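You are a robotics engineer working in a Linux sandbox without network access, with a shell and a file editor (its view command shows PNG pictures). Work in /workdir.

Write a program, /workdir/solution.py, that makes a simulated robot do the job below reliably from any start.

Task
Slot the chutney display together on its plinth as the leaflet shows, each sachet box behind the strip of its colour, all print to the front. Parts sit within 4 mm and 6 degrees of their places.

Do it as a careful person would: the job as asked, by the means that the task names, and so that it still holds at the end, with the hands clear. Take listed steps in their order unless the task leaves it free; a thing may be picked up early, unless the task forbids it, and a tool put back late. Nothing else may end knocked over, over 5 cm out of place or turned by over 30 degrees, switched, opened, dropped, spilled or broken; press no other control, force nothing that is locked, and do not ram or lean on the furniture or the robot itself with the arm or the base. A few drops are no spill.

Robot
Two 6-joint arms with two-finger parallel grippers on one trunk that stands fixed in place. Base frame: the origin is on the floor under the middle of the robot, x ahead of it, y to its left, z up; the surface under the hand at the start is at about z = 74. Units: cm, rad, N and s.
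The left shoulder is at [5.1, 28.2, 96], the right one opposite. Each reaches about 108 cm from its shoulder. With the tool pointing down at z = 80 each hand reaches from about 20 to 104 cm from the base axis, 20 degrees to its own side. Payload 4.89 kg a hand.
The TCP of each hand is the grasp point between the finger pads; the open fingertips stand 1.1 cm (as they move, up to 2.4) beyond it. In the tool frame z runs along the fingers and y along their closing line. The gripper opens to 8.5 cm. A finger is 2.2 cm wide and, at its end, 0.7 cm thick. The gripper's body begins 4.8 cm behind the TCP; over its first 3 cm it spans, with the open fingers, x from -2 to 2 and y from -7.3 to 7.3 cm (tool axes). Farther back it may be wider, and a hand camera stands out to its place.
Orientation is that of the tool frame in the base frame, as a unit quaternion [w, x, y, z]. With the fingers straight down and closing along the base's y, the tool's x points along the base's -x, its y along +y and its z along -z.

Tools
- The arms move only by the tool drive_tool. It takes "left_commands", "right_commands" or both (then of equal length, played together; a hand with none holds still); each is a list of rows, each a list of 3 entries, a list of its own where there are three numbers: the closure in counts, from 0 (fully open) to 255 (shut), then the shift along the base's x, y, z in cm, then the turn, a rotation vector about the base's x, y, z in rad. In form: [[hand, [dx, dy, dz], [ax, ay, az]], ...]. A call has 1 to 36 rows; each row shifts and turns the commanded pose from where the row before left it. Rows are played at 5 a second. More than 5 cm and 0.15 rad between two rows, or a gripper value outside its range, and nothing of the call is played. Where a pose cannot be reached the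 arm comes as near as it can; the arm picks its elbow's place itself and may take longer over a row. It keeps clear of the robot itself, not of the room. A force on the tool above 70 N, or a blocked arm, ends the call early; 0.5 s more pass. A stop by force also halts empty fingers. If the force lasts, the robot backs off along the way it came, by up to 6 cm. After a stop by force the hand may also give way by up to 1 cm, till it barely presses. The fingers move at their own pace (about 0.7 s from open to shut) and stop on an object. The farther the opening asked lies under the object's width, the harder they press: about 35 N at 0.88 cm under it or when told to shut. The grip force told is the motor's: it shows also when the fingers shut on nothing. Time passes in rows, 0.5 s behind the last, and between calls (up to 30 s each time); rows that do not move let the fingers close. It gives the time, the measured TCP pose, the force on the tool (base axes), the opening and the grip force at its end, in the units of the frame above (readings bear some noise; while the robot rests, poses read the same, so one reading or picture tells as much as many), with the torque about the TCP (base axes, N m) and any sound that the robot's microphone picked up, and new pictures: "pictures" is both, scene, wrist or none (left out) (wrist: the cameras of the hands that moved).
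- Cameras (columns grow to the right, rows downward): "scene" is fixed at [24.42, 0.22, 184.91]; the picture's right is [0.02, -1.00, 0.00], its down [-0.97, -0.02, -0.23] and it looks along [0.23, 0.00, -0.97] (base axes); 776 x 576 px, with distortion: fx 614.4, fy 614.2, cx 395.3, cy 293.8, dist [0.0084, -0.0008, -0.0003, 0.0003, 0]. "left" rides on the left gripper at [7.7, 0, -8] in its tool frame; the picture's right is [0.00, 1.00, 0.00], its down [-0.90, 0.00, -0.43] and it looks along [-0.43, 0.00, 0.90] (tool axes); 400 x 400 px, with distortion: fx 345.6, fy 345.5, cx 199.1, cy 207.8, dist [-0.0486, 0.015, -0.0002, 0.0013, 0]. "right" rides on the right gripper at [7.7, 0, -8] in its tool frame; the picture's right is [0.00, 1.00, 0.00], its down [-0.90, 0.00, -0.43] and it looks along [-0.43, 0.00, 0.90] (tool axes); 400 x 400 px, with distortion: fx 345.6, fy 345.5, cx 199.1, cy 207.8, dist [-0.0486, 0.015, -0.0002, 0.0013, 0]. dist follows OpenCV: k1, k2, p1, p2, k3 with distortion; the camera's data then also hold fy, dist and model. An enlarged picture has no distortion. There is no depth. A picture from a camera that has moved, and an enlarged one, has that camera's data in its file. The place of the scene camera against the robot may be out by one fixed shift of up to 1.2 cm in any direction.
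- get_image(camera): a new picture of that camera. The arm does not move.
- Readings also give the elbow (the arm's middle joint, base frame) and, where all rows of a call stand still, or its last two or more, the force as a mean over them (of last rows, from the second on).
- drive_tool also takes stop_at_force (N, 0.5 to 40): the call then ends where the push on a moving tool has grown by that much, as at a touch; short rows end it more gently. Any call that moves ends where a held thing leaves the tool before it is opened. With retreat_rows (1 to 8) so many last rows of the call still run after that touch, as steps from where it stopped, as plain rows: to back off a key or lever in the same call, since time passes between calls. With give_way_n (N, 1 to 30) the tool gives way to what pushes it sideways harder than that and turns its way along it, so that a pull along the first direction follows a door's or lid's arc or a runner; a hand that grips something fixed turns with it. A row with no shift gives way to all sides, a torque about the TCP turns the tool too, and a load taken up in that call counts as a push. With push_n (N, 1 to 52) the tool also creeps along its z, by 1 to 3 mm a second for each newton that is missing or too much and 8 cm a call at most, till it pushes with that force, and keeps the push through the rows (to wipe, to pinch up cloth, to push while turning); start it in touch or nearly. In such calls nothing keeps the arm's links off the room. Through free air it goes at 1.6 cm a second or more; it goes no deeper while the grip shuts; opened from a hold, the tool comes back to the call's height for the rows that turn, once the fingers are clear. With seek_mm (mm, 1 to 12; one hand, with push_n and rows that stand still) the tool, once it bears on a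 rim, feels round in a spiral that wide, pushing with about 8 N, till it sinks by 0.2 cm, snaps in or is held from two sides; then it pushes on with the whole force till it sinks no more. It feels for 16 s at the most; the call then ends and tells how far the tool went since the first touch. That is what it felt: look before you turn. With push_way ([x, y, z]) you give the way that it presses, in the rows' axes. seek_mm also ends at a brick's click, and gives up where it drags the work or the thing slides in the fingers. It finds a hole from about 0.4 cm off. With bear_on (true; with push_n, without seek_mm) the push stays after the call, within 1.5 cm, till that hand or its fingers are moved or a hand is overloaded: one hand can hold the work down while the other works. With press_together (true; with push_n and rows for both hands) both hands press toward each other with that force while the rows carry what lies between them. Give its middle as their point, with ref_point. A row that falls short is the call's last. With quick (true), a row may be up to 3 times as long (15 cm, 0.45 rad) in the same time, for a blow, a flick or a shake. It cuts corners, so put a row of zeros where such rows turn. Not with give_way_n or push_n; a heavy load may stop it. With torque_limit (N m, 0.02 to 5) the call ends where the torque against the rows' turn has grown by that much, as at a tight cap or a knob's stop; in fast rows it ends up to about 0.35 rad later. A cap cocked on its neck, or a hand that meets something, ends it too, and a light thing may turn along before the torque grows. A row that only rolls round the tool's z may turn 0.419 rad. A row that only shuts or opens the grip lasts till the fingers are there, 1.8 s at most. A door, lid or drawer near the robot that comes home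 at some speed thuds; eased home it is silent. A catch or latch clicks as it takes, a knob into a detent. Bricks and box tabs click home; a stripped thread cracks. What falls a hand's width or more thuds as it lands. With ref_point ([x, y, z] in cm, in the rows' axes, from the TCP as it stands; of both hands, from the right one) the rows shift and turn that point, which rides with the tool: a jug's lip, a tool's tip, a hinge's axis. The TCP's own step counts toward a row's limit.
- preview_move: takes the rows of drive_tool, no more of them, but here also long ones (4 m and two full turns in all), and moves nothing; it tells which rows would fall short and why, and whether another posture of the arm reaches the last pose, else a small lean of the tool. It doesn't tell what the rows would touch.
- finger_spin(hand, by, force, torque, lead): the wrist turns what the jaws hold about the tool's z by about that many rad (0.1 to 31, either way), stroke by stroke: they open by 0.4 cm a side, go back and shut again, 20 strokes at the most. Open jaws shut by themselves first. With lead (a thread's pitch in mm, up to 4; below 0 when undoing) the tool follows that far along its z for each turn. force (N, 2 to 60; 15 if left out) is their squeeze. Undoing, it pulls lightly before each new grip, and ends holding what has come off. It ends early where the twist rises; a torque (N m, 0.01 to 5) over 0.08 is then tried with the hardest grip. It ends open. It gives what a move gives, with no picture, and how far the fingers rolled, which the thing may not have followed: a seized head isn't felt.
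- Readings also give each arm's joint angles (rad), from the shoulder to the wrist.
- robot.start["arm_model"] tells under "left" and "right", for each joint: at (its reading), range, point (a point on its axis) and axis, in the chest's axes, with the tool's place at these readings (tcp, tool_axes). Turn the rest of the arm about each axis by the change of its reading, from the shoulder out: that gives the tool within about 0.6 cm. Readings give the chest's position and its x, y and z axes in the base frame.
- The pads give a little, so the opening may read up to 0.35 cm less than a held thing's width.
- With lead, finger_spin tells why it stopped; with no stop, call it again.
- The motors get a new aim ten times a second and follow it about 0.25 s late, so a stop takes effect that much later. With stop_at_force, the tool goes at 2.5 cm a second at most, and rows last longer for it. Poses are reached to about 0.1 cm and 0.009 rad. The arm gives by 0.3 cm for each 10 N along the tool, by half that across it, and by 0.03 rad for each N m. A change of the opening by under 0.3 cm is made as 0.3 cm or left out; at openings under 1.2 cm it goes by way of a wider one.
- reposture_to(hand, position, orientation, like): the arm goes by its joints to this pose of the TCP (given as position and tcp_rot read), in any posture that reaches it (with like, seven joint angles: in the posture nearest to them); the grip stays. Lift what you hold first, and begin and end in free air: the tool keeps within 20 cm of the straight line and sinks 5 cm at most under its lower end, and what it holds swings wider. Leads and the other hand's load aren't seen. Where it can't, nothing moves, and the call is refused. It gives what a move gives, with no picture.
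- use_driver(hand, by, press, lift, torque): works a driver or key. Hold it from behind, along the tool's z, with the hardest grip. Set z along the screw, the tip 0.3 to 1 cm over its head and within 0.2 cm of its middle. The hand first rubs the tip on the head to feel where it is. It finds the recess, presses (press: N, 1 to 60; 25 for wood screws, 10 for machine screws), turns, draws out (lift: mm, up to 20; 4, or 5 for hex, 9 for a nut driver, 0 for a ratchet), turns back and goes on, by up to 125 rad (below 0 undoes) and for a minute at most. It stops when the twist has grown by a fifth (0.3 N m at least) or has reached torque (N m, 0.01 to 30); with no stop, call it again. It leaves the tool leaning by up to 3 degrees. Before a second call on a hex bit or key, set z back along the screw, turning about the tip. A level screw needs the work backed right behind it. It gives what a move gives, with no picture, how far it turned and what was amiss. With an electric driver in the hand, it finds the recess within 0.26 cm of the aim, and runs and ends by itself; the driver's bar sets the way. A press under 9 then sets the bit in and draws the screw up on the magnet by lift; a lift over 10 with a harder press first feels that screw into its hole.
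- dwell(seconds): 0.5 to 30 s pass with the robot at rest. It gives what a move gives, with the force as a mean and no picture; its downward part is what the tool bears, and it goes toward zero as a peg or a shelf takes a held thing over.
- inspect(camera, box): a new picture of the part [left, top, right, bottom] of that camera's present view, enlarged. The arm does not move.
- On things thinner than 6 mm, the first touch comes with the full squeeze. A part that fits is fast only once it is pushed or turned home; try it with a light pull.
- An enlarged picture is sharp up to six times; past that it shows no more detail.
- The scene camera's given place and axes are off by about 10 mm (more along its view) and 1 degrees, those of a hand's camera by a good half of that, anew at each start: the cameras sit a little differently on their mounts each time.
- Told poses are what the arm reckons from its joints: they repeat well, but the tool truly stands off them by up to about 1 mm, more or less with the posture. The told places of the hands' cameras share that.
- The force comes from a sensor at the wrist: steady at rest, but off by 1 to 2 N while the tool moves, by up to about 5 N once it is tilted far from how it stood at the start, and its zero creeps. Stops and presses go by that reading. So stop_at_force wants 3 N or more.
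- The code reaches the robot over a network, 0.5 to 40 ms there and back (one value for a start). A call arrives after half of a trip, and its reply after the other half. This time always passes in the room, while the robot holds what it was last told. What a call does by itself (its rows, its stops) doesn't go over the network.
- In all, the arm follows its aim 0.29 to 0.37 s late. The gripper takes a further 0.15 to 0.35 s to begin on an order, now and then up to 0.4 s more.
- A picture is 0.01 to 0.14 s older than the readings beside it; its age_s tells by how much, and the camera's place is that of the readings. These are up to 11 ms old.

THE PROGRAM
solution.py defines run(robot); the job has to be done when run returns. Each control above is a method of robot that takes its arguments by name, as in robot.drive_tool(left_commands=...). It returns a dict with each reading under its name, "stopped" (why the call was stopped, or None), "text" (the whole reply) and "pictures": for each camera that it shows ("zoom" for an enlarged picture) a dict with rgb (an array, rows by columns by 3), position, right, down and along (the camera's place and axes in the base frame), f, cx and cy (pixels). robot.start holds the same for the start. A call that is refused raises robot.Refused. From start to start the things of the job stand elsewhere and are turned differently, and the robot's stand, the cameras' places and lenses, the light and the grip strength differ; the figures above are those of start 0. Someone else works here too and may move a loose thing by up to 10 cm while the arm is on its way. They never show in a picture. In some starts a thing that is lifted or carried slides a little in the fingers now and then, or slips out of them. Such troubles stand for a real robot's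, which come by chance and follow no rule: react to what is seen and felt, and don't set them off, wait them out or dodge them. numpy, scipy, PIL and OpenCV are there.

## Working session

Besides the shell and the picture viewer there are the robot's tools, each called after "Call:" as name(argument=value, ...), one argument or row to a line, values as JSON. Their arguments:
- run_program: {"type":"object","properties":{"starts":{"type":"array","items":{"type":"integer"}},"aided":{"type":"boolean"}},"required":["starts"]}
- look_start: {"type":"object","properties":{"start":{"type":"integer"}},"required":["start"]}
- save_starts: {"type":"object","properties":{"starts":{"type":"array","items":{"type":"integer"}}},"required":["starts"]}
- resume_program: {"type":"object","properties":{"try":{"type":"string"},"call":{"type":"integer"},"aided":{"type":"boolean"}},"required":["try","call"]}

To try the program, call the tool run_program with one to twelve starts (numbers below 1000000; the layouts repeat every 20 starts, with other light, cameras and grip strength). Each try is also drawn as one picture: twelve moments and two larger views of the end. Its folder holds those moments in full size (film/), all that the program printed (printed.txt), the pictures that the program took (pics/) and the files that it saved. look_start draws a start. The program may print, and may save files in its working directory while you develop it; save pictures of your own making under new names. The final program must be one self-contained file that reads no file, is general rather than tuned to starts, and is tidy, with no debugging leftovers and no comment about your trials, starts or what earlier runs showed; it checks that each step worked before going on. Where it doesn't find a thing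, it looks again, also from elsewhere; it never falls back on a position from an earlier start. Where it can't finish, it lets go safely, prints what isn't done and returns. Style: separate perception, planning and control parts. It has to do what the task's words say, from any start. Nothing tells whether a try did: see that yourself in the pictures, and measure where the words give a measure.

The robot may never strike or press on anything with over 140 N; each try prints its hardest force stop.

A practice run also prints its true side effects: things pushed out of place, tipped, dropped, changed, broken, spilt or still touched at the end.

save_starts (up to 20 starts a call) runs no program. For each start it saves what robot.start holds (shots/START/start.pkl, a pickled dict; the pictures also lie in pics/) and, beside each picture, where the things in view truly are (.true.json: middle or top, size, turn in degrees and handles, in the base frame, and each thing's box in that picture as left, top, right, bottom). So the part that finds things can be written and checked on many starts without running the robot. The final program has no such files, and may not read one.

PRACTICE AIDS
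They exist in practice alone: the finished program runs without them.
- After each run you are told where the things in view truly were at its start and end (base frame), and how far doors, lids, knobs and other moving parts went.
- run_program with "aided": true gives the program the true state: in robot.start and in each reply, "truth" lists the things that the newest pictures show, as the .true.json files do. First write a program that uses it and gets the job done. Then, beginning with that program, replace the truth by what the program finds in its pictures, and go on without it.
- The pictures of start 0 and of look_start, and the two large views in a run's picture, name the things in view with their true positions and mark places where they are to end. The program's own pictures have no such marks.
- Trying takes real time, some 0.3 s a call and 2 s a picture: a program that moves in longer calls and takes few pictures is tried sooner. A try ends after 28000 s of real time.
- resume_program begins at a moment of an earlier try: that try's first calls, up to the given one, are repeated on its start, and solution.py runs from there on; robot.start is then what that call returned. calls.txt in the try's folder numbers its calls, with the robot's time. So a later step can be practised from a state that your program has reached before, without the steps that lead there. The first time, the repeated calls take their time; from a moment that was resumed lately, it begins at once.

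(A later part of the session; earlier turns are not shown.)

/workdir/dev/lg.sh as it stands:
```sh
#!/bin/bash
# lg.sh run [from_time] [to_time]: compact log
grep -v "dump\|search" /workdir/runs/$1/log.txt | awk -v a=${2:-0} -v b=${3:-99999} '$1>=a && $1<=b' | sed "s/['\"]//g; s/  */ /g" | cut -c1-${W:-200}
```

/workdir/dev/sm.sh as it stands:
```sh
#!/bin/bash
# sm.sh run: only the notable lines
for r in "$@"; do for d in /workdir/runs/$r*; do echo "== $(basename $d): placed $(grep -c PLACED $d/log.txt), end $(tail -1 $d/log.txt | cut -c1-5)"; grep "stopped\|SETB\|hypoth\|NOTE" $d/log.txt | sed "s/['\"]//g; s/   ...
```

Call:
run_program(
  starts=[4,5,6],
  aided=true,
)

```text
start 4: the program ran to its end; ended at 820 s after 505 calls; force stops 0; side effects: none; picture: runs/021_start4/film.png
truly, at the start (base frame, cm): display plinth middle [57.8, 3.4, 75.2], turned -95.0 degrees; stepped rib middle [66.1, 38.3, 84.0], turned -74.0 degrees; stepped rib middle [70.9, 39.7, 84.0], turned -74.0 degrees; stepped rib middle [75.7, 41.0, 84.0], turned -74.0 degrees; display tread middle [42.3, -24.7, 75.6], turned -99.0 degrees; orange front strip middle [51.7, 34.2, 77.6], turned -74.0 degrees; mango sachet box middle [66.0, -21.9, 76.8], turned -89.0 degrees; display tread middle [50.5, -26.0, 75.6], turned -99.0 degrees; green front strip middle [56.5, 35.6, 77.6], turned -74.0 degrees; mint sachet box middle [40.1, 2.7, 76.8], turned -99.0 degrees; display tread middle [58.7, -27.4, 75.6], turned -99.0 degrees; purple front strip middle [46.9, 32.9, 77.6], turned -74.0 degrees; date sachet box middle [71.8, -20.1, 76.8], turned -89.0 degrees; red header board middle [61.3, 37.0, 81.1], turned -74.0 degrees; star flag middle [66.6, -35.4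, 85.2], turned -100.0 degrees; tread rest middle [50.5, -26.0, 74.7], turned -99.0 degrees
truly, at the end (base frame, cm): display plinth middle [57.8, 3.4, 75.2], turned -95.0 degrees; stepped rib middle [58.4, 10.8, 83.9], turned -5.0 degrees; stepped rib middle [57.8, 3.4, 83.9], turned -5.0 degrees; stepped rib middle [57.2, -4.1, 83.9], turned -5.0 degrees; display tread middle [51.5, 3.8, 80.6], turned 86.0 degrees; orange front strip middle [48.9, 4.1, 79.8], turned -94.0 degrees; mango sachet box middle [51.6, 3.8, 83.7], turned -95.0 degrees; display tread middle [57.5, 3.3, 85.1], turned -94.0 degrees; green front strip middle [54.8, 3.6, 84.3], turned -94.0 degrees; mint sachet box middle [57.5, 3.4, 88.2], turned -95.0 degrees; display tread middle [63.5, 2.9, 89.6], turned 86.0 degrees; purple front strip middle [60.8, 3.1, 88.8], turned -94.0 degrees; date sachet box middle [63.5, 3.1, 92.7], turned -95.0 degrees; red header board middle [66.8, 2.6, 95.9], turned -94.0 degrees; star flag middle [50.6, -8.1, 85.2], turned -95.0 degrees; coriander sauce bottle middle [51.2, -49.2, 84.2], turned -55.0 degrees
The display is built.

start 5: the program ran to its end; ended at 792 s after 632 calls; force stops 0; side effects: none; picture: runs/021_start5/film.png
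truly, at the start (base frame, cm): display plinth middle [61.8, -6.2, 75.2], turned -88.0 degrees; stepped rib middle [62.4, 24.5, 84.0], turned -88.0 degrees; stepped rib middle [67.4, 24.7, 84.0], turned -88.0 degrees; stepped rib middle [72.4, 24.9, 84.0], turned -88.0 degrees; display tread middle [43.3, -33.1, 75.6], turned -92.0 degrees; orange front strip middle [47.4, 23.9, 77.6], turned -88.0 degrees; mango sachet box middle [67.0, -31.2, 76.8], turned -93.0 degrees; display tread middle [51.6, -33.5, 75.6], turned -92.0 degrees; green front strip middle [52.4, 24.1, 77.6], turned -88.0 degrees; mint sachet box middle [42.1, -1.2, 76.8], turned 118.0 degrees; display tread middle [59.9, -33.8, 75.6], turned -92.0 degrees; purple front strip middle [42.4, 23.7, 77.6], turned -88.0 degrees; date sachet box middle [72.0, -31.3, 76.8], turned -89.0 degrees; red header board middle [57.4, 24.3, 81.1], turned -88.0 degrees; star flag middle [67.2, -45.7, 85.2], turned -75.0 degrees; board stand middle [57.4, 24.3, 75.0], turned -88.0 degrees
truly, at the end (base frame, cm): display plinth middle [61.8, -6.2, 75.2], turned -88.0 degrees; stepped rib middle [61.5, 1.3, 83.9], turned 2.0 degrees; stepped rib middle [61.8, -6.2, 83.9], turned 2.0 degrees; stepped rib middle [62.1, -13.7, 83.9], turned 2.0 degrees; display tread middle [55.5, -6.5, 80.6], turned -88.0 degrees; orange front strip middle [52.8, -6.6, 79.8], turned -88.0 degrees; mango sachet box middle [67.0, -31.2, 76.8], turned -93.0 degrees; display tread middle [61.5, -6.2, 85.1], turned -88.0 degrees; green front strip middle [58.8, -6.4, 84.3], turned -88.0 degrees; mint sachet box middle [42.1, -1.2, 76.8], turned 118.0 degrees; display tread middle [67.5, -6.0, 89.6], turned 92.0 degrees; purple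 front strip middle [45.3, 23.8, 76.2], turned -88.0 degrees; date sachet box middle [72.0, -31.3, 76.8], turned -89.0 degrees; red header board middle [62.4, 24.5, 81.1], turned -88.0 degrees; star flag middle [67.2, -45.7, 85.2], turned -75.0 degrees; coriander sauce bottle middle [51.2, -59.2, 84.2], turned -55.0 degrees
543 SETBACK purple strip it slipped out of the fingers
599 SETBACK purple strip it was not found
646 SETBACK purple strip it was not found
693 SETBACK purple strip it was not found
740 SETBACK purple strip it was not found
788 SETBACK purple strip it was not found
Stopped: the purple strip failed, as it was not found.
Not in place: purple strip, orange box, green box, purple box, header, flag

start 6: the program ran to its end; ended at 1068 s after 736 calls; force stops 0; side effects: none; picture: runs/021_start6/film.png
truly, at the start (base frame, cm): display plinth middle [41.6, -11.3, 75.2], turned -91.0 degrees; stepped rib middle [49.9, 19.2, 84.0], turned -102.0 degrees; stepped rib middle [54.7, 18.2, 84.0], turned -102.0 degrees; stepped rib middle [59.6, 17.1, 84.0], turned -102.0 degrees; display tread middle [27.9, -41.4, 75.6], turned -84.0 degrees; orange front strip middle [35.2, 22.4, 77.6], turned -102.0 degrees; mango sachet box middle [52.7, -35.1, 76.8], turned -89.0 degrees; display tread middle [36.2, -40.5, 75.6], turned -84.0 degrees; green front strip middle [40.1, 21.4, 77.6], turned -102.0 degrees; mint sachet box middle [25.0, -7.2, 76.8], turned -94.0 degrees; display tread middle [44.4, -39.6, 75.6], turned -84.0 degrees; purple front strip middle [30.3, 23.5, 77.6], turned -102.0 degrees; date sachet box middle [57.5, -37.0, 76.8], turned -90.0 degrees; red header board middle [45.0, 20.3, 81.1], turned -102.0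 degrees; star flag middle [51.0, -51.4, 85.2], turned -88.0 degrees; flag foot middle [51.6, -51.4, 75.5], turned -88.0 degrees
truly, at the end (base frame, cm): display plinth middle [41.5, -11.3, 75.2], turned -91.0 degrees; stepped rib middle [41.7, -3.9, 83.9], turned -1.0 degrees; stepped rib middle [41.6, -11.4, 83.9], turned -1.0 degrees; stepped rib middle [41.4, -18.9, 83.9], turned -1.0 degrees; display tread middle [35.3, -11.2, 80.6], turned -91.0 degrees; orange front strip middle [32.6, -11.1, 79.8], turned -91.0 degrees; mango sachet box middle [35.3, -11.2, 83.7], turned -91.0 degrees; display tread middle [41.3, -11.3, 85.1], turned 89.0 degrees; green front strip middle [38.6, -11.3, 84.3], turned -91.0 degrees; mint sachet box middle [41.2, -11.3, 88.2], turned -92.0 degrees; display tread middle [47.3, -11.5, 89.6], turned 89.0 degrees; purple front strip middle [44.6, -11.4, 88.8], turned -91.0 degrees; date sachet box middle [47.2, -11.4, 92.7], turned -92.0 degrees; red header board middle [50.5, -11.6, 95.9], turned -91.0 degrees; star flag middle [35.0, -23.2, 85.2], turned -91.0 degrees; pump barrel middle [51.0, 60.0, 80.1], turned -90.0 degrees
288 SETBACK lowest tread the fingers did not close on it
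307 SETBACK lowest tread no grasp of it has room and is in reach
871 SETBACK flag it did not sit right after letting go
934 SETBACK flag it did not sit right after letting go
997 SETBACK flag it did not sit right after letting go
The display is built.
```

```bash
cd /workdir; W=150 N=30 dev/sm.sh 021 | grep -v "hypoth\|not found"; W=170 dev/lg.sh 021_start5 525 560 | grep -v hypoth; grep -h "feel" runs/021*/log.txt | cut -c1-330; ls runs/021_start5/pics | grep scene.png
```

```text
== 021_start4: placed 14, end   811
 689 right stopped:  14 (right hand):  changed by as mu [63.52, 3.0, 96.18] [-0.3, -0.6, 0.8] 2.65
 786 right stopped:  6 (right hand):  changed by as muc [50.85, -7.8, 94.43] [-0.1, -0.9, 0.2] 1.09
== 021_start5: placed 8, end   788
 543 left stopped:  6 (left hand): the held thing left the tool; the comman [42.32, 23.61, 98.3] [0.2, 0.3, -0.3] 0.0
 543 SETBACK purple strip it slipped out of the fingers
== 021_start6: placed 17, end  1059
 288 SETBACK lowest tread the fingers did not close on it
 307 SETBACK lowest tread no grasp of it has room and is in reach
 672 right stopped:  13 (right hand):  changed by as mu [35.39, -11.24, 86.98] [-0.2, 0.4, -0.4] 2.64
 721 right stopped:  14 (right hand):  changed by as mu [41.29, -11.35, 91.42] [0.1, 0.0, -0.6] 2.64
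 765 right stopped:  14 (right hand):  changed by as mu [47.37, -11.39, 95.87] [-0.1, 1.4, -0.5] 2.6
 860 right stopped:  6 (right hand):  changed by as muc [35.22, -23.2, 94.32] [0.6, 0.4, -0.8] 1.09
 864 right stopped:  2 (right hand): it sank and bears again, or is held fro [35.24, -23.13, 92.51] [-0.2, 0.7, -0.4] 1.09
 871 SETBACK flag it did not sit right after letting go
 923 right stopped:  5 (right hand):  changed by as muc [35.05, -22.9, 94.41] [-0.5, 0.3, -0.4] 1.09
 928 right stopped:  2 (right hand): it sank and bears again, or is held fro [35.31, -22.93, 92.59] [0.0, 0.1, 0.0] 1.09
 934 SETBACK flag it did not sit right after letting go
 986 right stopped:  6 (right hand):  changed by as muc [35.22, -22.89, 94.38] [-0.4, 1.2, -1.1] 1.09
 990 right stopped:  2 (right hand): it sank and bears again, or is held fro [35.24, -22.93, 92.59] [-0.4, 1.2, -0.5] 1.09
 997 SETBACK flag it did not sit right after letting go
 1049 right stopped:  6 (right hand):  changed by as muc [35.24, -23.01, 94.32] [0.0, 0.6, -0.2] 1.09
 1052 right stopped:  2 (right hand): it sank and bears again, or is held fro [35.34, -23.04, 92.51] [0.0, 0.8, 0.1] 1.09
 526 support [0.99/110/1.00]
 526 inspect purple [42.41 23.59 77.45] yaw -87.8 tilt 0.3 True 1 1
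 526 print (0.2984126984126984, np.True_)
 533 support [0.99/110/1.00, 1.00/77/1.00]
 533 grasp purple [42.35 23.64 77.49] yaw -87.7 tilt 0.5 opening 2.7 room 5.44 [-87.7 0.02 -0.47]
 539 gripped 0.49 23.7 [-0.4, 0.4, 0.8]
 542 lifted True [ 0.6 0.3 -1.1] 0.49
 543 left stopped: stopped in row 6 (left hand): the held thing left the tool; the comman [42.32, 23.61, 98.3] [0.2, 0.3, -0.3] 0.0
 543 SETBACK purple strip it slipped out of the fingers
 543 at [(left, array([42.32, 23.61, 98.3 ]), 0.0), (right, array([ 50.74, -22.9 , 112.1 ]), 8.51)]
  804 feel  [ 0.22 -0.04 -1.9 ]
  864 feel  [ 0.02  0.07 -1.81]
  928 feel  [ 0.26 -0.03 -1.82]
  990 feel  [ 0.02 -0.04 -1.79]
 1052 feel  [ 0.1  -0.03 -1.81]
000_scene.png
385_scene.png
```

```bash
cd /workdir; python3 -c "
import cv2,numpy as np
a=cv2.imread('runs/021_start5/pics/385_scene.png'); import glob
f=sorted(glob.glob('runs/021_start5/pics/*_left.png')); f=[x for x in f if int(x.split('/')[-1][:3])>385][:2]; print(f)
b=np.vstack([cv2.resize(cv2.imread(x),(288,288)) for x in f]); cv2.imwrite('/tmp/z.png',np.hstack([a,b]))"; W=170 dev/lg.sh 021_start6 270 345 | grep -v "hypoth\|display" | head -24; W=170 dev/lg.sh 021_start6 850 1100 | grep "PLACED\|ERR\|seated\|lowered" | cut -c1-100
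```

```text
['runs/021_start5/pics/400_left.png', 'runs/021_start5/pics/408_left.png']
 276 support [0.83/141/1.00, 0.92/156/1.00]
 276 inspect cream [ 27.92 -41.47 75.54] yaw -83.9 tilt 0.0 True 2 2
 283 support [0.82/140/1.00, 0.94/32/1.00, 0.85/145/1.00, 1.00/95/1.00]
 283 grasp cream [ 27.83 -41.47 75.51] yaw -83.9 tilt 0.1 opening 5.4 room 1.74 [96.13 -1.11 11.32]
 288 gripped 3.93 6.2 [0.9, 0.6, 8.4]
 288 SETBACK lowest tread the fingers did not close on it
 288 at [(left, array([ 20.99, 5.25, 103.6 ]), 8.52), (right, array([ 28.13, -39.24, 77.63]), 3.93)]
 300 support [0.95/161/1.00, 0.85/145/1.00]
 300 inspect cream [ 27.67 -41.52 75.56] yaw -83.8 tilt 0.1 True 2 2
 307 support [0.95/162/1.00, 0.86/36/1.00, 0.80/136/1.00, 1.00/96/1.00]
 307 SETBACK lowest tread no grasp of it has room and is in reach
 307 at [(left, array([ 21. , 5.23, 103.6 ]), 8.52), (right, array([ 28.32, -43.59, 80.62]), 5.44)]
 321 support [0.99/168/1.00, 0.75/128/1.00]
 321 inspect cream [ 27.63 -41.54 75.41] yaw -83.8 tilt 0.1 True 2 2
 328 support [0.99/168/1.00, 1.00/49/1.00, 0.75/128/1.00, 1.00/97/1.00]
 328 grasp cream [ 27.61 -41.5 75.4 ] yaw -83.8 tilt 0.1 opening 5.4 room 2.07 [96.17 -0.57 5.65]
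 334 gripped 4.56 18.5 [0.2, 0.4, 1.8]
 336 lifted True [-0.4 -0.2 -0.2] 4.56
 855 display 0.91 cover 0.77 ERR rel [-0.01 -0.02 0.08] yaw -0.4 tilt 0 plinth [ 0.03 -0.15 -0.09] p
 860 lowered flag 1.90 [0.6, 0.4, -0.8] [-0.1, -0.01, -0.03]
 864 display 0.90 cover 0.86 ERR rel [-0.01 -0.07 0.1 ] yaw 0.2 tilt 1 plinth [ 0.02 -0.13 -0.08] pr
 864 seated? [ 0.12 0.03 0.13 | 0.21 -1.07 0.25]
 871 display 0.90 cover 0.92 ERR rel [-0.07 -0.03 0.03] yaw -0.0 tilt 4 plinth [ 0.03 -0.12 -0.1 ] p
 871 PLACED flag [ 0.10 0.01 0.08 | 2.58 -2.82 0.02]
 918 display 0.91 cover 0.75 ERR rel [-0.02 -0.05 0.1 ] yaw 0.0 tilt 0 plinth [ 0.02 -0.14 -0.08] pr
 923 lowered flag 1.97 [-0.5, 0.3, -0.4] [-0.07, -0.06, -0.05]
 928 display 0.90 cover 0.81 ERR rel [-0.1 -0.1 0.08] yaw 0.1 tilt 1 plinth [ 0.03 -0.12 -0.1 ] prin
 928 seated? [ 0.09 0.03 0.11 | -0.52 -1.24 0.07]
 934 display 0.90 cover 0.94 ERR rel [-0.07 -0.02 0.01] yaw 0.2 tilt 3 plinth [ 0.02 -0.12 -0.1 ] pr
 934 PLACED flag [ 0.04 -0.00 0.05 | 2.51 -0.15 0.23]
 981 display 0.90 cover 0.75 ERR rel [0.01 0.01 0.06] yaw 0.5 tilt 0 plinth [ 0.03 -0.13 -0.06] prin
 986 lowered flag 1.90 [-0.4, 1.2, -1.1] [-0.16, -0.06, -0.02]
 990 display 0.90 cover 0.83 ERR rel [-0.02 -0.03 0.08] yaw 0.2 tilt 1 plinth [ 0.01 -0.13 -0.07] pr
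 990 seated? [ 0.11 0.03 0.11 | -0.42 -1.41 0.16]
 997 display 0.90 cover 0.94 ERR rel [-0.05 -0. 0.01] yaw 0.1 tilt 3 plinth [ 0.05 -0.11 -0.1 ] prin
 997 PLACED flag [ 0.07 0.03 0.06 | 2.59 -0.19 0.08]
 1043 display 0.91 cover 0.78 ERR rel [-0.05 -0.01 0.12] yaw -0.1 tilt 0 plinth [ 0.03 -0.14 -0.04] 
 1049 lowered flag 1.90 [0.0, 0.6, -0.2] [-0.12, -0.01, -0.06]
 1052 display 0.90 cover 0.85 ERR rel [-0.03 0.02 0.08] yaw 0.0 tilt 1 plinth [ 0.01 -0.15 -0.07] pr
 1052 seated? [ 0.13 0.01 0.11 | -0.89 -0.99 0.00]
 1059 display 0.90 cover 0.95 ERR rel [-0.11 -0.05 0.01] yaw 0.6 tilt 0 plinth [ 0.01 -0.14 -0.11] p
 1059 PLACED flag [-0.06 -0.14 0.04 | -0.28 0.19 0.62]
```

View /tmp/z.png

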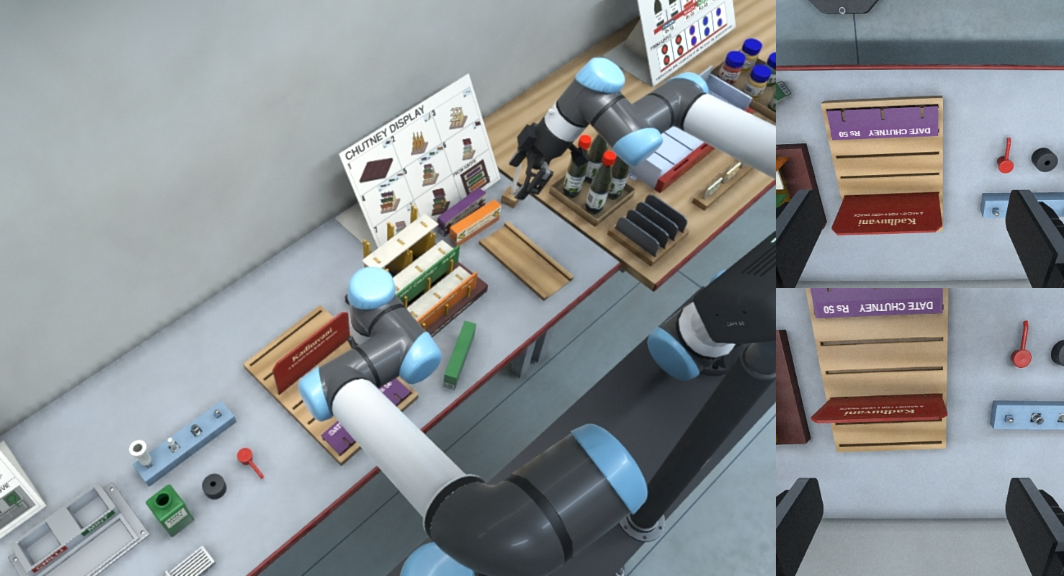

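```bash
cd /workdir; W=130 dev/lg.sh 021_start6 845 1100 | grep "slip\|line up" | sed 's/support \[[^]]*\]//'; W=130 dev/lg.sh 021_start4 775 830 | grep "slip\|line up\|seated\|PLAC\|lowered" | sed 's/support \[[^]]*\]//'; n=$(grep dump runs/021_start6/log.txt | awk '$1==864{print $3}'); m=$(grep dump runs/021_start6/log.txt | awk '$1==855{print $3}'); python3 -c "
import cv2,numpy as np
a=cv2.imread('runs/021_start6/d%03d.jpg'%$m); b=cv2.imread('runs/021_start6/d%03d.jpg'%$n); cv2.imwrite('/tmp/z.png',np.vstack([a,b]))"
```

```text
 855  slip [ 0.00 0.01 -0.16 | 0.05 -0.02 0.31] plinth [ 0.08 0.06 0.14 | 0.01 -0.01
 855 line up flag [ 0.08 -0.03 -0.09 | 0.21 -0.33 -0.39] ribs 
 864  slip [-0.06 0.00 -0.21 | -0.04 0.32 0.18] plinth [-0.02 -0.01 0.01 | 0.00 -0.01
 871  slip [ 0.10 0.01 0.08 | 2.58 -2.82 0.02] plinth [-0.00 0.01 -0.02 | 0.01 -0.00
 918  slip [ 0.06 0.00 -0.15 | 0.04 -0.74 0.27] plinth [ 0.02 -0.11 0.02 | 0.01 -0.0
 918 line up flag [ 0.02 0.26 0.03 | 0.43 0.17 0.02] ribs 
 928  slip [ 0.02 0.00 -0.09 | 0.06 -0.47 0.20] plinth [-0.02 0.01 -0.02 | 0.01 -0.01
 934  slip [ 0.04 -0.00 0.05 | 2.51 -0.15 0.23] plinth [-0.01 -0.01 -0.01 | 0.01 -0.
 981  slip [-0.00 0.01 -0.13 | 0.03 -0.86 0.31] plinth [ 0.01 0.02 0.04 | 0.01 -0.00
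 981 line up flag [-0.01 -0.13 -0.01 | -0.41 -0.04 -0.52] ribs 
 990  slip [-0.01 -0.01 -0.12 | 0.10 -0.21 0.12] plinth [-0.00 -0.02 -0.01 | 0.00 -0.
 997  slip [ 0.07 0.03 0.06 | 2.59 -0.19 0.08] plinth [-0.02 0.03 -0.03 | 0.01 0.00 
 1043  slip [ 0.06 0.00 -0.20 | 0.11 -0.64 0.31] plinth [ 0.03 -0.02 0.06 | 0.01 -0.
 1043 line up flag [ 0.03 -0.01 0.05 | -0.27 -0.01 -0.14] ribs 
 1052  slip [ 0.04 -0.00 -0.20 | 0.06 -0.23 0.18] plinth [ 0.00 -0.02 -0.02 | 0.01 -0
 1059  slip [-0.06 -0.14 0.04 | -0.28 0.19 0.62] plinth [-0.00 0.01 -0.05 | 0.01 0.0
 780  slip [ 0.22 0.04 -0.12 | 0.21 0.19 0.33] plinth [ 0.06 0.10 0.11 | 0.01 -0.01 -
 780 line up flag [ 0.28 -0.11 -0.09 | -0.06 -0.13 -0.09] ribs 
 786 lowered flag 1.91 [-0.1, -0.9, 0.2] [0.12, -0.01, -0.03]
 804  slip [ 0.17 0.02 -0.23 | -0.09 0.92 0.19] plinth [-0.02 -0.04 -0.01 | 0.01 -0.0
 804 seated? [ 0.09 0.01 0.12 | -0.79 -0.63 -0.80]
 811  slip [ 0.10 0.03 0.04 | 0.66 -0.43 -0.68] plinth [-0.01 -0.03 0.03 | 0.01 -0.
 811 PLACED flag [ 0.10 0.03 0.04 | 0.66 -0.43 -0.68]
```

View /tmp/z.png

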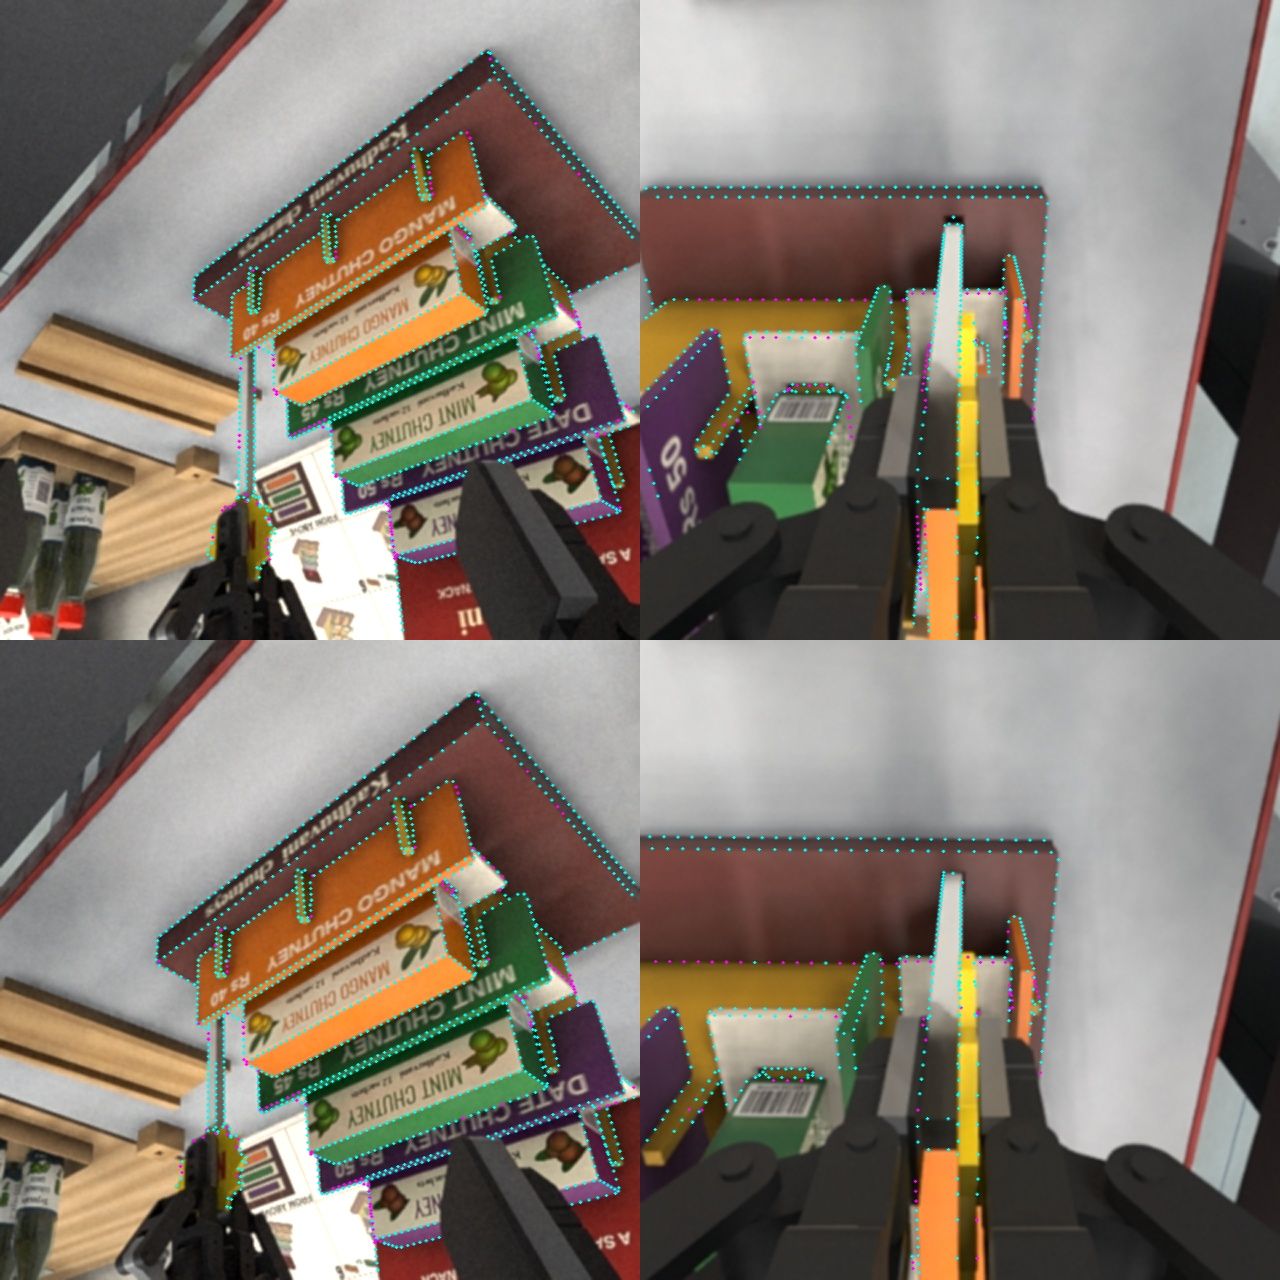

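```bash
cd /workdir && wc -l src/*.py && cat src/00_head.py src/10_geometry.py src/20_kit.py
```

```text
   20 src/00_head.py
  186 src/10_geometry.py
  141 src/20_kit.py
  548 src/30_perception.py
  174 src/40_planning.py
  148 src/50_control.py
  445 src/60_job.py
 1662 total
"""Slots the chutney display together on its plinth.

The file has these parts:
  geometry    rigid transforms and extruded solids
  kit         the shapes of the parts, and their places as the leaflet shows them
  perception  finding parts in the hand cameras' pictures and fitting their edges
  planning    grasps, viewpoints and routes
  control     the two arms
  job         the leaflet's steps, each of them checked

Lengths are in cm, angles in rad and forces in N. A pose is a 4 x 4 matrix.
"""
import contextlib
import functools
import itertools
from dataclasses import dataclass

import cv2
import numpy as np
from scipy.spatial.transform import Rotation


# ======================================================================================
# Geometry
# ======================================================================================

UP = np.array([0.0, 0.0, 1.0])


def unit(vector):
    return np.asarray(vector, float) / np.linalg.norm(vector)


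def wrap(angle):
    return (angle + np.pi) % (2 * np.pi) - np.pi


def pose(position=(0, 0, 0), turn=(0, 0, 0)):
    """The pose with this position and this rotation vector."""
    T = np.eye(4)
    T[:3, :3] = Rotation.from_rotvec(turn).as_matrix()
    T[:3, 3] = position
    return T


def pose_from_axes(position, x, y, z):
    T = np.eye(4)
    T[:3] = np.column_stack([x, y, z, position])
    return T


def upright(x, y, z, yaw=0.0):
    return pose((x, y, z), (0, 0, yaw))


def inverse(T):
    inv = np.eye(4)
    inv[:3, :3] = T[:3, :3].T
    inv[:3, 3] = -T[:3, :3].T @ T[:3, 3]
    return inv


def apply(T, points):
    return np.asarray(points, float) @ T[:3, :3].T + T[:3, 3]


def turn_of(T):
    return Rotation.from_matrix(T[:3, :3]).as_rotvec()


def yaw_of(T):
    return np.arctan2(T[1, 0], T[0, 0])


def shifted(T, shift):
    """The pose moved along the base's axes."""
    return pose(shift) @ T


def raised(T, height):
    return shifted(T, height * UP)


def difference(A, B):
    """Shift and turn that lead from pose A to pose B, in A's axes."""
    D = inverse(A) @ B
    return np.r_[D[:3, 3], turn_of(D)]


def rectangle(a0, a1, b0, b1):
    return [(a0, b0), (a1, b0), (a1, b1), (a0, b1)]


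class Prism:
    """A flat outline, extruded along one axis from low to high.

    The outline's two coordinates are the other two axes, in their order.
    """

    CELL = 0.04
    SKIN = 0.2  # what is this near to a point does not hide it

    def __init__(self, outline, axis, low, high):
        self.axis, self.low, self.high = axis, low, high
        self.plane = [k for k in range(3) if k != axis]
        ring = np.array(outline, float)
        self.ring = ring if cv2.contourArea(ring.astype(np.float32), oriented=True) > 0 else ring[::-1]
        self.origin = ring.min(0)
        self.lower = self._lift(self.origin, low)
        self.upper = self._lift(ring.max(0), high)
        cells = np.round((ring - self.origin) / self.CELL).astype(np.int32)
        mask = np.zeros(cells.max(0)[::-1] + 1, np.uint8)
        cv2.fillPoly(mask, [cells], 1)
        self.mask = cv2.erode(mask, np.ones((5, 5), np.uint8), borderValue=0).astype(bool)

    def _lift(self, flat, level):
        point = np.zeros(3)
        point[self.plane] = flat
        point[self.axis] = level
        return point

    def edges(self):
        """Yields each edge's two ends and the outward normals of the faces that meet there."""
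        cap = self._lift((0, 0), 1)
        sides = np.roll(self.ring, -1, axis=0) - self.ring
        normals = [self._lift(unit((b, -a)), 0) for a, b in sides]
        for k, (corner, side) in enumerate(zip(self.ring, sides)):
            for level, normal in ((self.low, -cap), (self.high, cap)):
                yield self._lift(corner, level), self._lift(corner + side, level), normal, normals[k]
            yield self._lift(corner, self.low), self._lift(corner, self.high), normals[k - 1], normals[k]

    def hides(self, points, eye):
        """For each point, whether the solid lies between it and the eye."""
        rays = eye - points
        rays[np.abs(rays) < 1e-9] = 1e-9
        t0 = (self.lower + self.CELL - points) / rays
        t1 = (self.upper - self.CELL - points) / rays
        enter = np.maximum(np.minimum(t0, t1).max(1), self.SKIN / np.linalg.norm(rays, axis=1))
        leave = np.minimum(np.maximum(t0, t1).min(1), 1)
        hidden = leave > enter
        if hidden.any():
            t = enter[hidden, None] + (leave - enter)[hidden, None] * np.linspace(0, 1, 24)
            along = points[hidden, None] + t[..., None] * rays[hidden, None]
            cells = np.round((along[..., self.plane] - self.origin) / self.CELL).astype(int)
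            hidden[hidden] = self.mask[cells[..., 1], cells[..., 0]].any(1)
        return hidden

    def distance(self, points):
        """How far each point lies outside the solid; 0 for points within it."""
        flat, ring = points[:, self.plane], self.ring
        sides = np.roll(ring, -1, axis=0) - ring
        offsets = flat[:, None] - ring
        share = np.clip((offsets * sides).sum(2) / (sides ** 2).sum(1), 0, 1)
        across = np.linalg.norm(offsets - share[..., None] * sides, axis=2).min(1)
        cells = np.clip(np.round((flat - self.origin) / self.CELL).astype(int), 0, np.array(self.mask.shape[::-1]) - 1)
        across[self.mask[cells[:, 1], cells[:, 0]]] = 0
        level = points[:, self.axis]
        return np.hypot(across, np.maximum(0, np.maximum(self.low - level, level - self.high)))


class Shape:
    """Prisms, with points strung along their edges.

    marks are further edges on their faces. paint tells, from x, y and z, where the part surely shows
    its colour; the anchor is such a point near the top. print_area is the printed rectangle
    (x and z ranges) of the face towards -y.
    """

    def __init__(self, prisms, spacing=0.5, marks=(), paint=lambda x, y, z: z > -1, anchor=None, print_area=None):
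        self.prisms, self.paint, self.print_area = prisms, paint, print_area
        self.lower = np.min([prism.lower for prism in prisms], axis=0)
        self.upper = np.max([prism.upper for prism in prisms], axis=0)
        self.centre = (self.lower + self.upper) / 2
        self.radius = np.linalg.norm(self.upper - self.centre)
        self.thickness = min((prism.upper - prism.lower).min() for prism in prisms)
        self.corners = np.array(list(itertools.product(*zip(self.lower, self.upper))))
        self.anchor = np.array(anchor or (*self.centre[:2], self.upper[2]), float)
        rows = []
        for a, b, first, second in itertools.chain(marks, *(prism.edges() for prism in prisms)):
            length = np.linalg.norm(b - a)
            if length > 0.3:
                count = max(1, round(length / spacing))
                for k in range(count):
                    rows.append((a + (b - a) * (k + 0.5) / count, (b - a) / length, first, second))
        self.points, self.tangents, self.first, self.second = np.array(rows).transpose(1, 0, 2)
        self.painted = paint(*self.points.T)

    def hides(self, points, eye):
        return np.any([prism.hides(points, eye) for prism in self.prisms], axis=0)

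    def distance(self, points):
        return np.min([prism.distance(points) for prism in self.prisms], axis=0)


def block(x, y, z):
    """A cuboid, given by its ranges along the three axes."""
    return Prism(rectangle(*x, *y), 2, *z)


def gap(first, at, second, other_at):
    """The least distance between two shapes at these poses."""
    T = inverse(other_at) @ at
    apart = np.linalg.norm(apply(T, first.centre) - second.centre) - first.radius - second.radius
    if apart > 3:
        return apart
    return min(second.distance(apply(T, first.points)).min(), first.distance(apply(inverse(T), second.points)).min())


# ======================================================================================
# The kit
# ======================================================================================
# A part's frame has its origin in the middle of its foot, x along its length and z up.
# Print faces -y. So in the plinth's frame x runs to the onlooker's right and y to the back.

BOARD = 0.5                      # thickness of ribs, treads, strips and header
SLOT, CHAMFER = 0.6, 0.12        # of the grooves, notches and holes that take them
PLINTH_TOP = 2.5
GROOVE_FLOOR = 0.5
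RIB_PLACES = (-7.5, 0.0, 7.5)    # along the plinth's x
STEP_FRONTS = (-9.9, -3.9, 2.1)  # along a rib
STEP_HEIGHTS = (5.9, 10.4, 14.9)
NOTCH_BEHIND, NOTCH_DEPTH = 0.9, 1.5
TAB_BEHIND = 3.6
POST_MIDDLE, POST_TOP, POST_NOTCH_DEPTH = 9.0, 18.9, 2.0
STRIP_SLOT, HEADER_SLOT = 2.1, 2.0
FLAG_HOLE = (12.0, -6.0)
STAND_PITCH = 5.0                # between the slots of the stand in which the boards come


def notch(middle, level, depth):
    """A stretch of outline with a notch whose mouth is chamfered; depth is signed."""
    left, right, inner = middle - SLOT / 2, middle + SLOT / 2, level + np.sign(depth) * CHAMFER
    return [(left - CHAMFER, level), (left, inner), (left, level + depth),
            (right, level + depth), (right, inner), (right + CHAMFER, level)]


def rib_shape():
    outline = [(9.9, 0), (-9.9, 0)]
    for front, height in zip(STEP_FRONTS, STEP_HEIGHTS):
        tab = front + TAB_BEHIND
        outline += [(front, height)] + notch(front + NOTCH_BEHIND, height, -NOTCH_DEPTH)
        outline += [(tab - 0.9, height), (tab - 0.9, height + 0.35), (tab - 0.75, height + 0.5),
                    (tab + 0.75, height + 0.5), (tab + 0.9, height + 0.35), (tab + 0.9, height),
                    (front + 6, height)]
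    outline += [(8.1, POST_TOP)] + notch(POST_MIDDLE, POST_TOP, -POST_NOTCH_DEPTH) + [(9.9, POST_TOP)]
    return Shape([Prism(outline, 1, -BOARD / 2, BOARD / 2)], anchor=(4.2, 0, 14.6))


def slotted_shape(height, slot, print_from, corner=0.0):
    outline = [(-10.5, 0)] + [p for x in RIB_PLACES for p in notch(x, 0, slot)] + [(10.5, 0)]
    if corner:
        outline += [(10.5, height - corner), (10.5 - corner, height),
                    (corner - 10.5, height), (-10.5, height - corner)]
    else:
        outline += [(10.5, height), (-10.5, height)]
    return Shape([Prism(outline, 1, -BOARD / 2, BOARD / 2)], print_area=(-8.5, 8.5, print_from, height - 0.7))


def throats(holes, top):
    """The edges that show of chamfered holes in a level face. Each hole is (x, y, width, length)."""
    rings = [rectangle(x - width / 2, x + width / 2, y - length / 2, y + length / 2) for x, y, width, length in holes]
    return [(np.r_[ring[k - 1], top - CHAMFER], np.r_[ring[k], top - CHAMFER], UP, UP)
            for ring in rings for k in range(4)]


def tread_shape():
    marks = throats([(x, 0, SLOT, 1.9) for x in RIB_PLACES], BOARD)
    return Shape([block((-10, 10), (-2.3, 2.3), (0, BOARD))], marks=marks, anchor=(1.5, 0, BOARD))


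def box_shape(depth):
    carton = block((-7.5, 7.5), (-depth / 2, depth / 2), (0, 5.6))
    return Shape([carton], paint=lambda x, y, z: z > 5.5, print_area=(-6.5, 6.5, 2.5, 5.0))


def plinth_shape():
    marks = throats([(x, 0, SLOT, 19.9) for x in RIB_PLACES] + [(*FLAG_HOLE, 0.9, 0.9)], PLINTH_TOP)
    return Shape([block((-13.5, 13.5), (-10.8, 10.8), (0, PLINTH_TOP))], 0.7, marks,
                 paint=lambda x, y, z: z > 2, anchor=(2, 0, PLINTH_TOP))


def flag_shape():
    angles = np.arange(24) * np.pi / 12
    radii = np.where(np.arange(24) % 2, 2.7, 3.4)
    star = np.column_stack([radii * np.sin(angles), 18.0 + radii * np.cos(angles)])
    return Shape([Prism(star, 1, -0.7, -0.4), block((-0.4, 0.4), (-0.4, 0.4), (0, 18.4))],
                 paint=lambda x, y, z: y < -0.41,
                 anchor=(0, -0.55, 20.2), print_area=(-1.8, 1.8, 17.0, 19.0))


PLINTH = plinth_shape()
RIB = rib_shape()
TREAD = tread_shape()
STRIP = slotted_shape(6.0, STRIP_SLOT, print_from=3.0)
HEADER = slotted_shape(13.0, HEADER_SLOT, print_from=7.0, corner=1.5)
BOX = box_shape(2.8)
SQUEEZED_BOX = box_shape(2.58)  # the carton gives in the grip
FLAG = flag_shape()


@dataclass(frozen=True, eq=False)
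class Kind:
    """What is common to parts of one shape, and how they are handled."""
    shape: Shape
    rest: float       # height of its foot over the table where it is stored
    sunk: float       # how much of it a holder or its own shadow hides there
    grip: tuple       # where the fingertips go; a negative x is mirrored to the side away from the camera
    width: float      # between the pads
    squeeze: float    # how far under that width the fingers are sent
    entry: float      # how high over its place it may first touch the display
    push: float       # the force at which setting it down is stopped


RIBS = Kind(RIB, 0.6, 1.5, (3.3, 0, 11.6), BOARD, BOARD, 2.0, 12)
TREADS = Kind(TREAD, 1.4, 0.0, (-2.2, 0, -0.4), 4.6, 0.45, 0.6, 9)
STRIPS = Kind(STRIP, 0.6, 1.5, (0, 0, 4.55), BOARD, BOARD, 3.6, 10)
BOXES = Kind(BOX, 0.0, 0.1, (0, 0, 3.9), 2.8, 0.35, 2.3, 5)
HEADERS = Kind(HEADER, 0.6, 1.5, (0, 0, 9.7), BOARD, BOARD, 4.0, 10)
FLAGS = Kind(FLAG, 0.55, 2.5, (0, -0.15, 15.8), 1.1, 0.9, 2.0, 8)


@dataclass(frozen=True, eq=False)
class Part:
    name: str
    kind: Kind
    colour: str
    place: np.ndarray  # in the plinth's frame


def leaflet_steps():
    """The parts in the leaflet's order."""
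    tiers = [(name, colour, front, GROOVE_FLOOR + height) for name, colour, front, height
             in zip(("lowest", "middle", "top"), ("orange", "green", "purple"), STEP_FRONTS, STEP_HEIGHTS)]
    parts = [Part(f"{name} rib", RIBS, "gold", upright(x, 0, GROOVE_FLOOR, np.pi / 2))
             for name, x in zip(("left", "middle", "right"), RIB_PLACES)]
    parts += [Part(f"{name} tread", TREADS, "cream", upright(0, y + TAB_BEHIND, z)) for name, _, y, z in tiers]
    parts += [Part(f"{colour} strip", STRIPS, colour, upright(0, y + NOTCH_BEHIND, z - NOTCH_DEPTH - STRIP_SLOT))
              for _, colour, y, z in tiers]
    parts += [Part(f"{colour} box", BOXES, colour, upright(0, y + TAB_BEHIND, z + BOARD)) for _, colour, y, z in tiers]
    header_foot = GROOVE_FLOOR + POST_TOP - POST_NOTCH_DEPTH - HEADER_SLOT
    parts.append(Part("header", HEADERS, "red", upright(0, POST_MIDDLE, header_foot)))
    parts.append(Part("flag", FLAGS, "yellow", upright(*FLAG_HOLE, GROOVE_FLOOR)))
    return parts


PARTS = leaflet_steps()
HALF_TURN = upright(0, 0, 0, np.pi)
```

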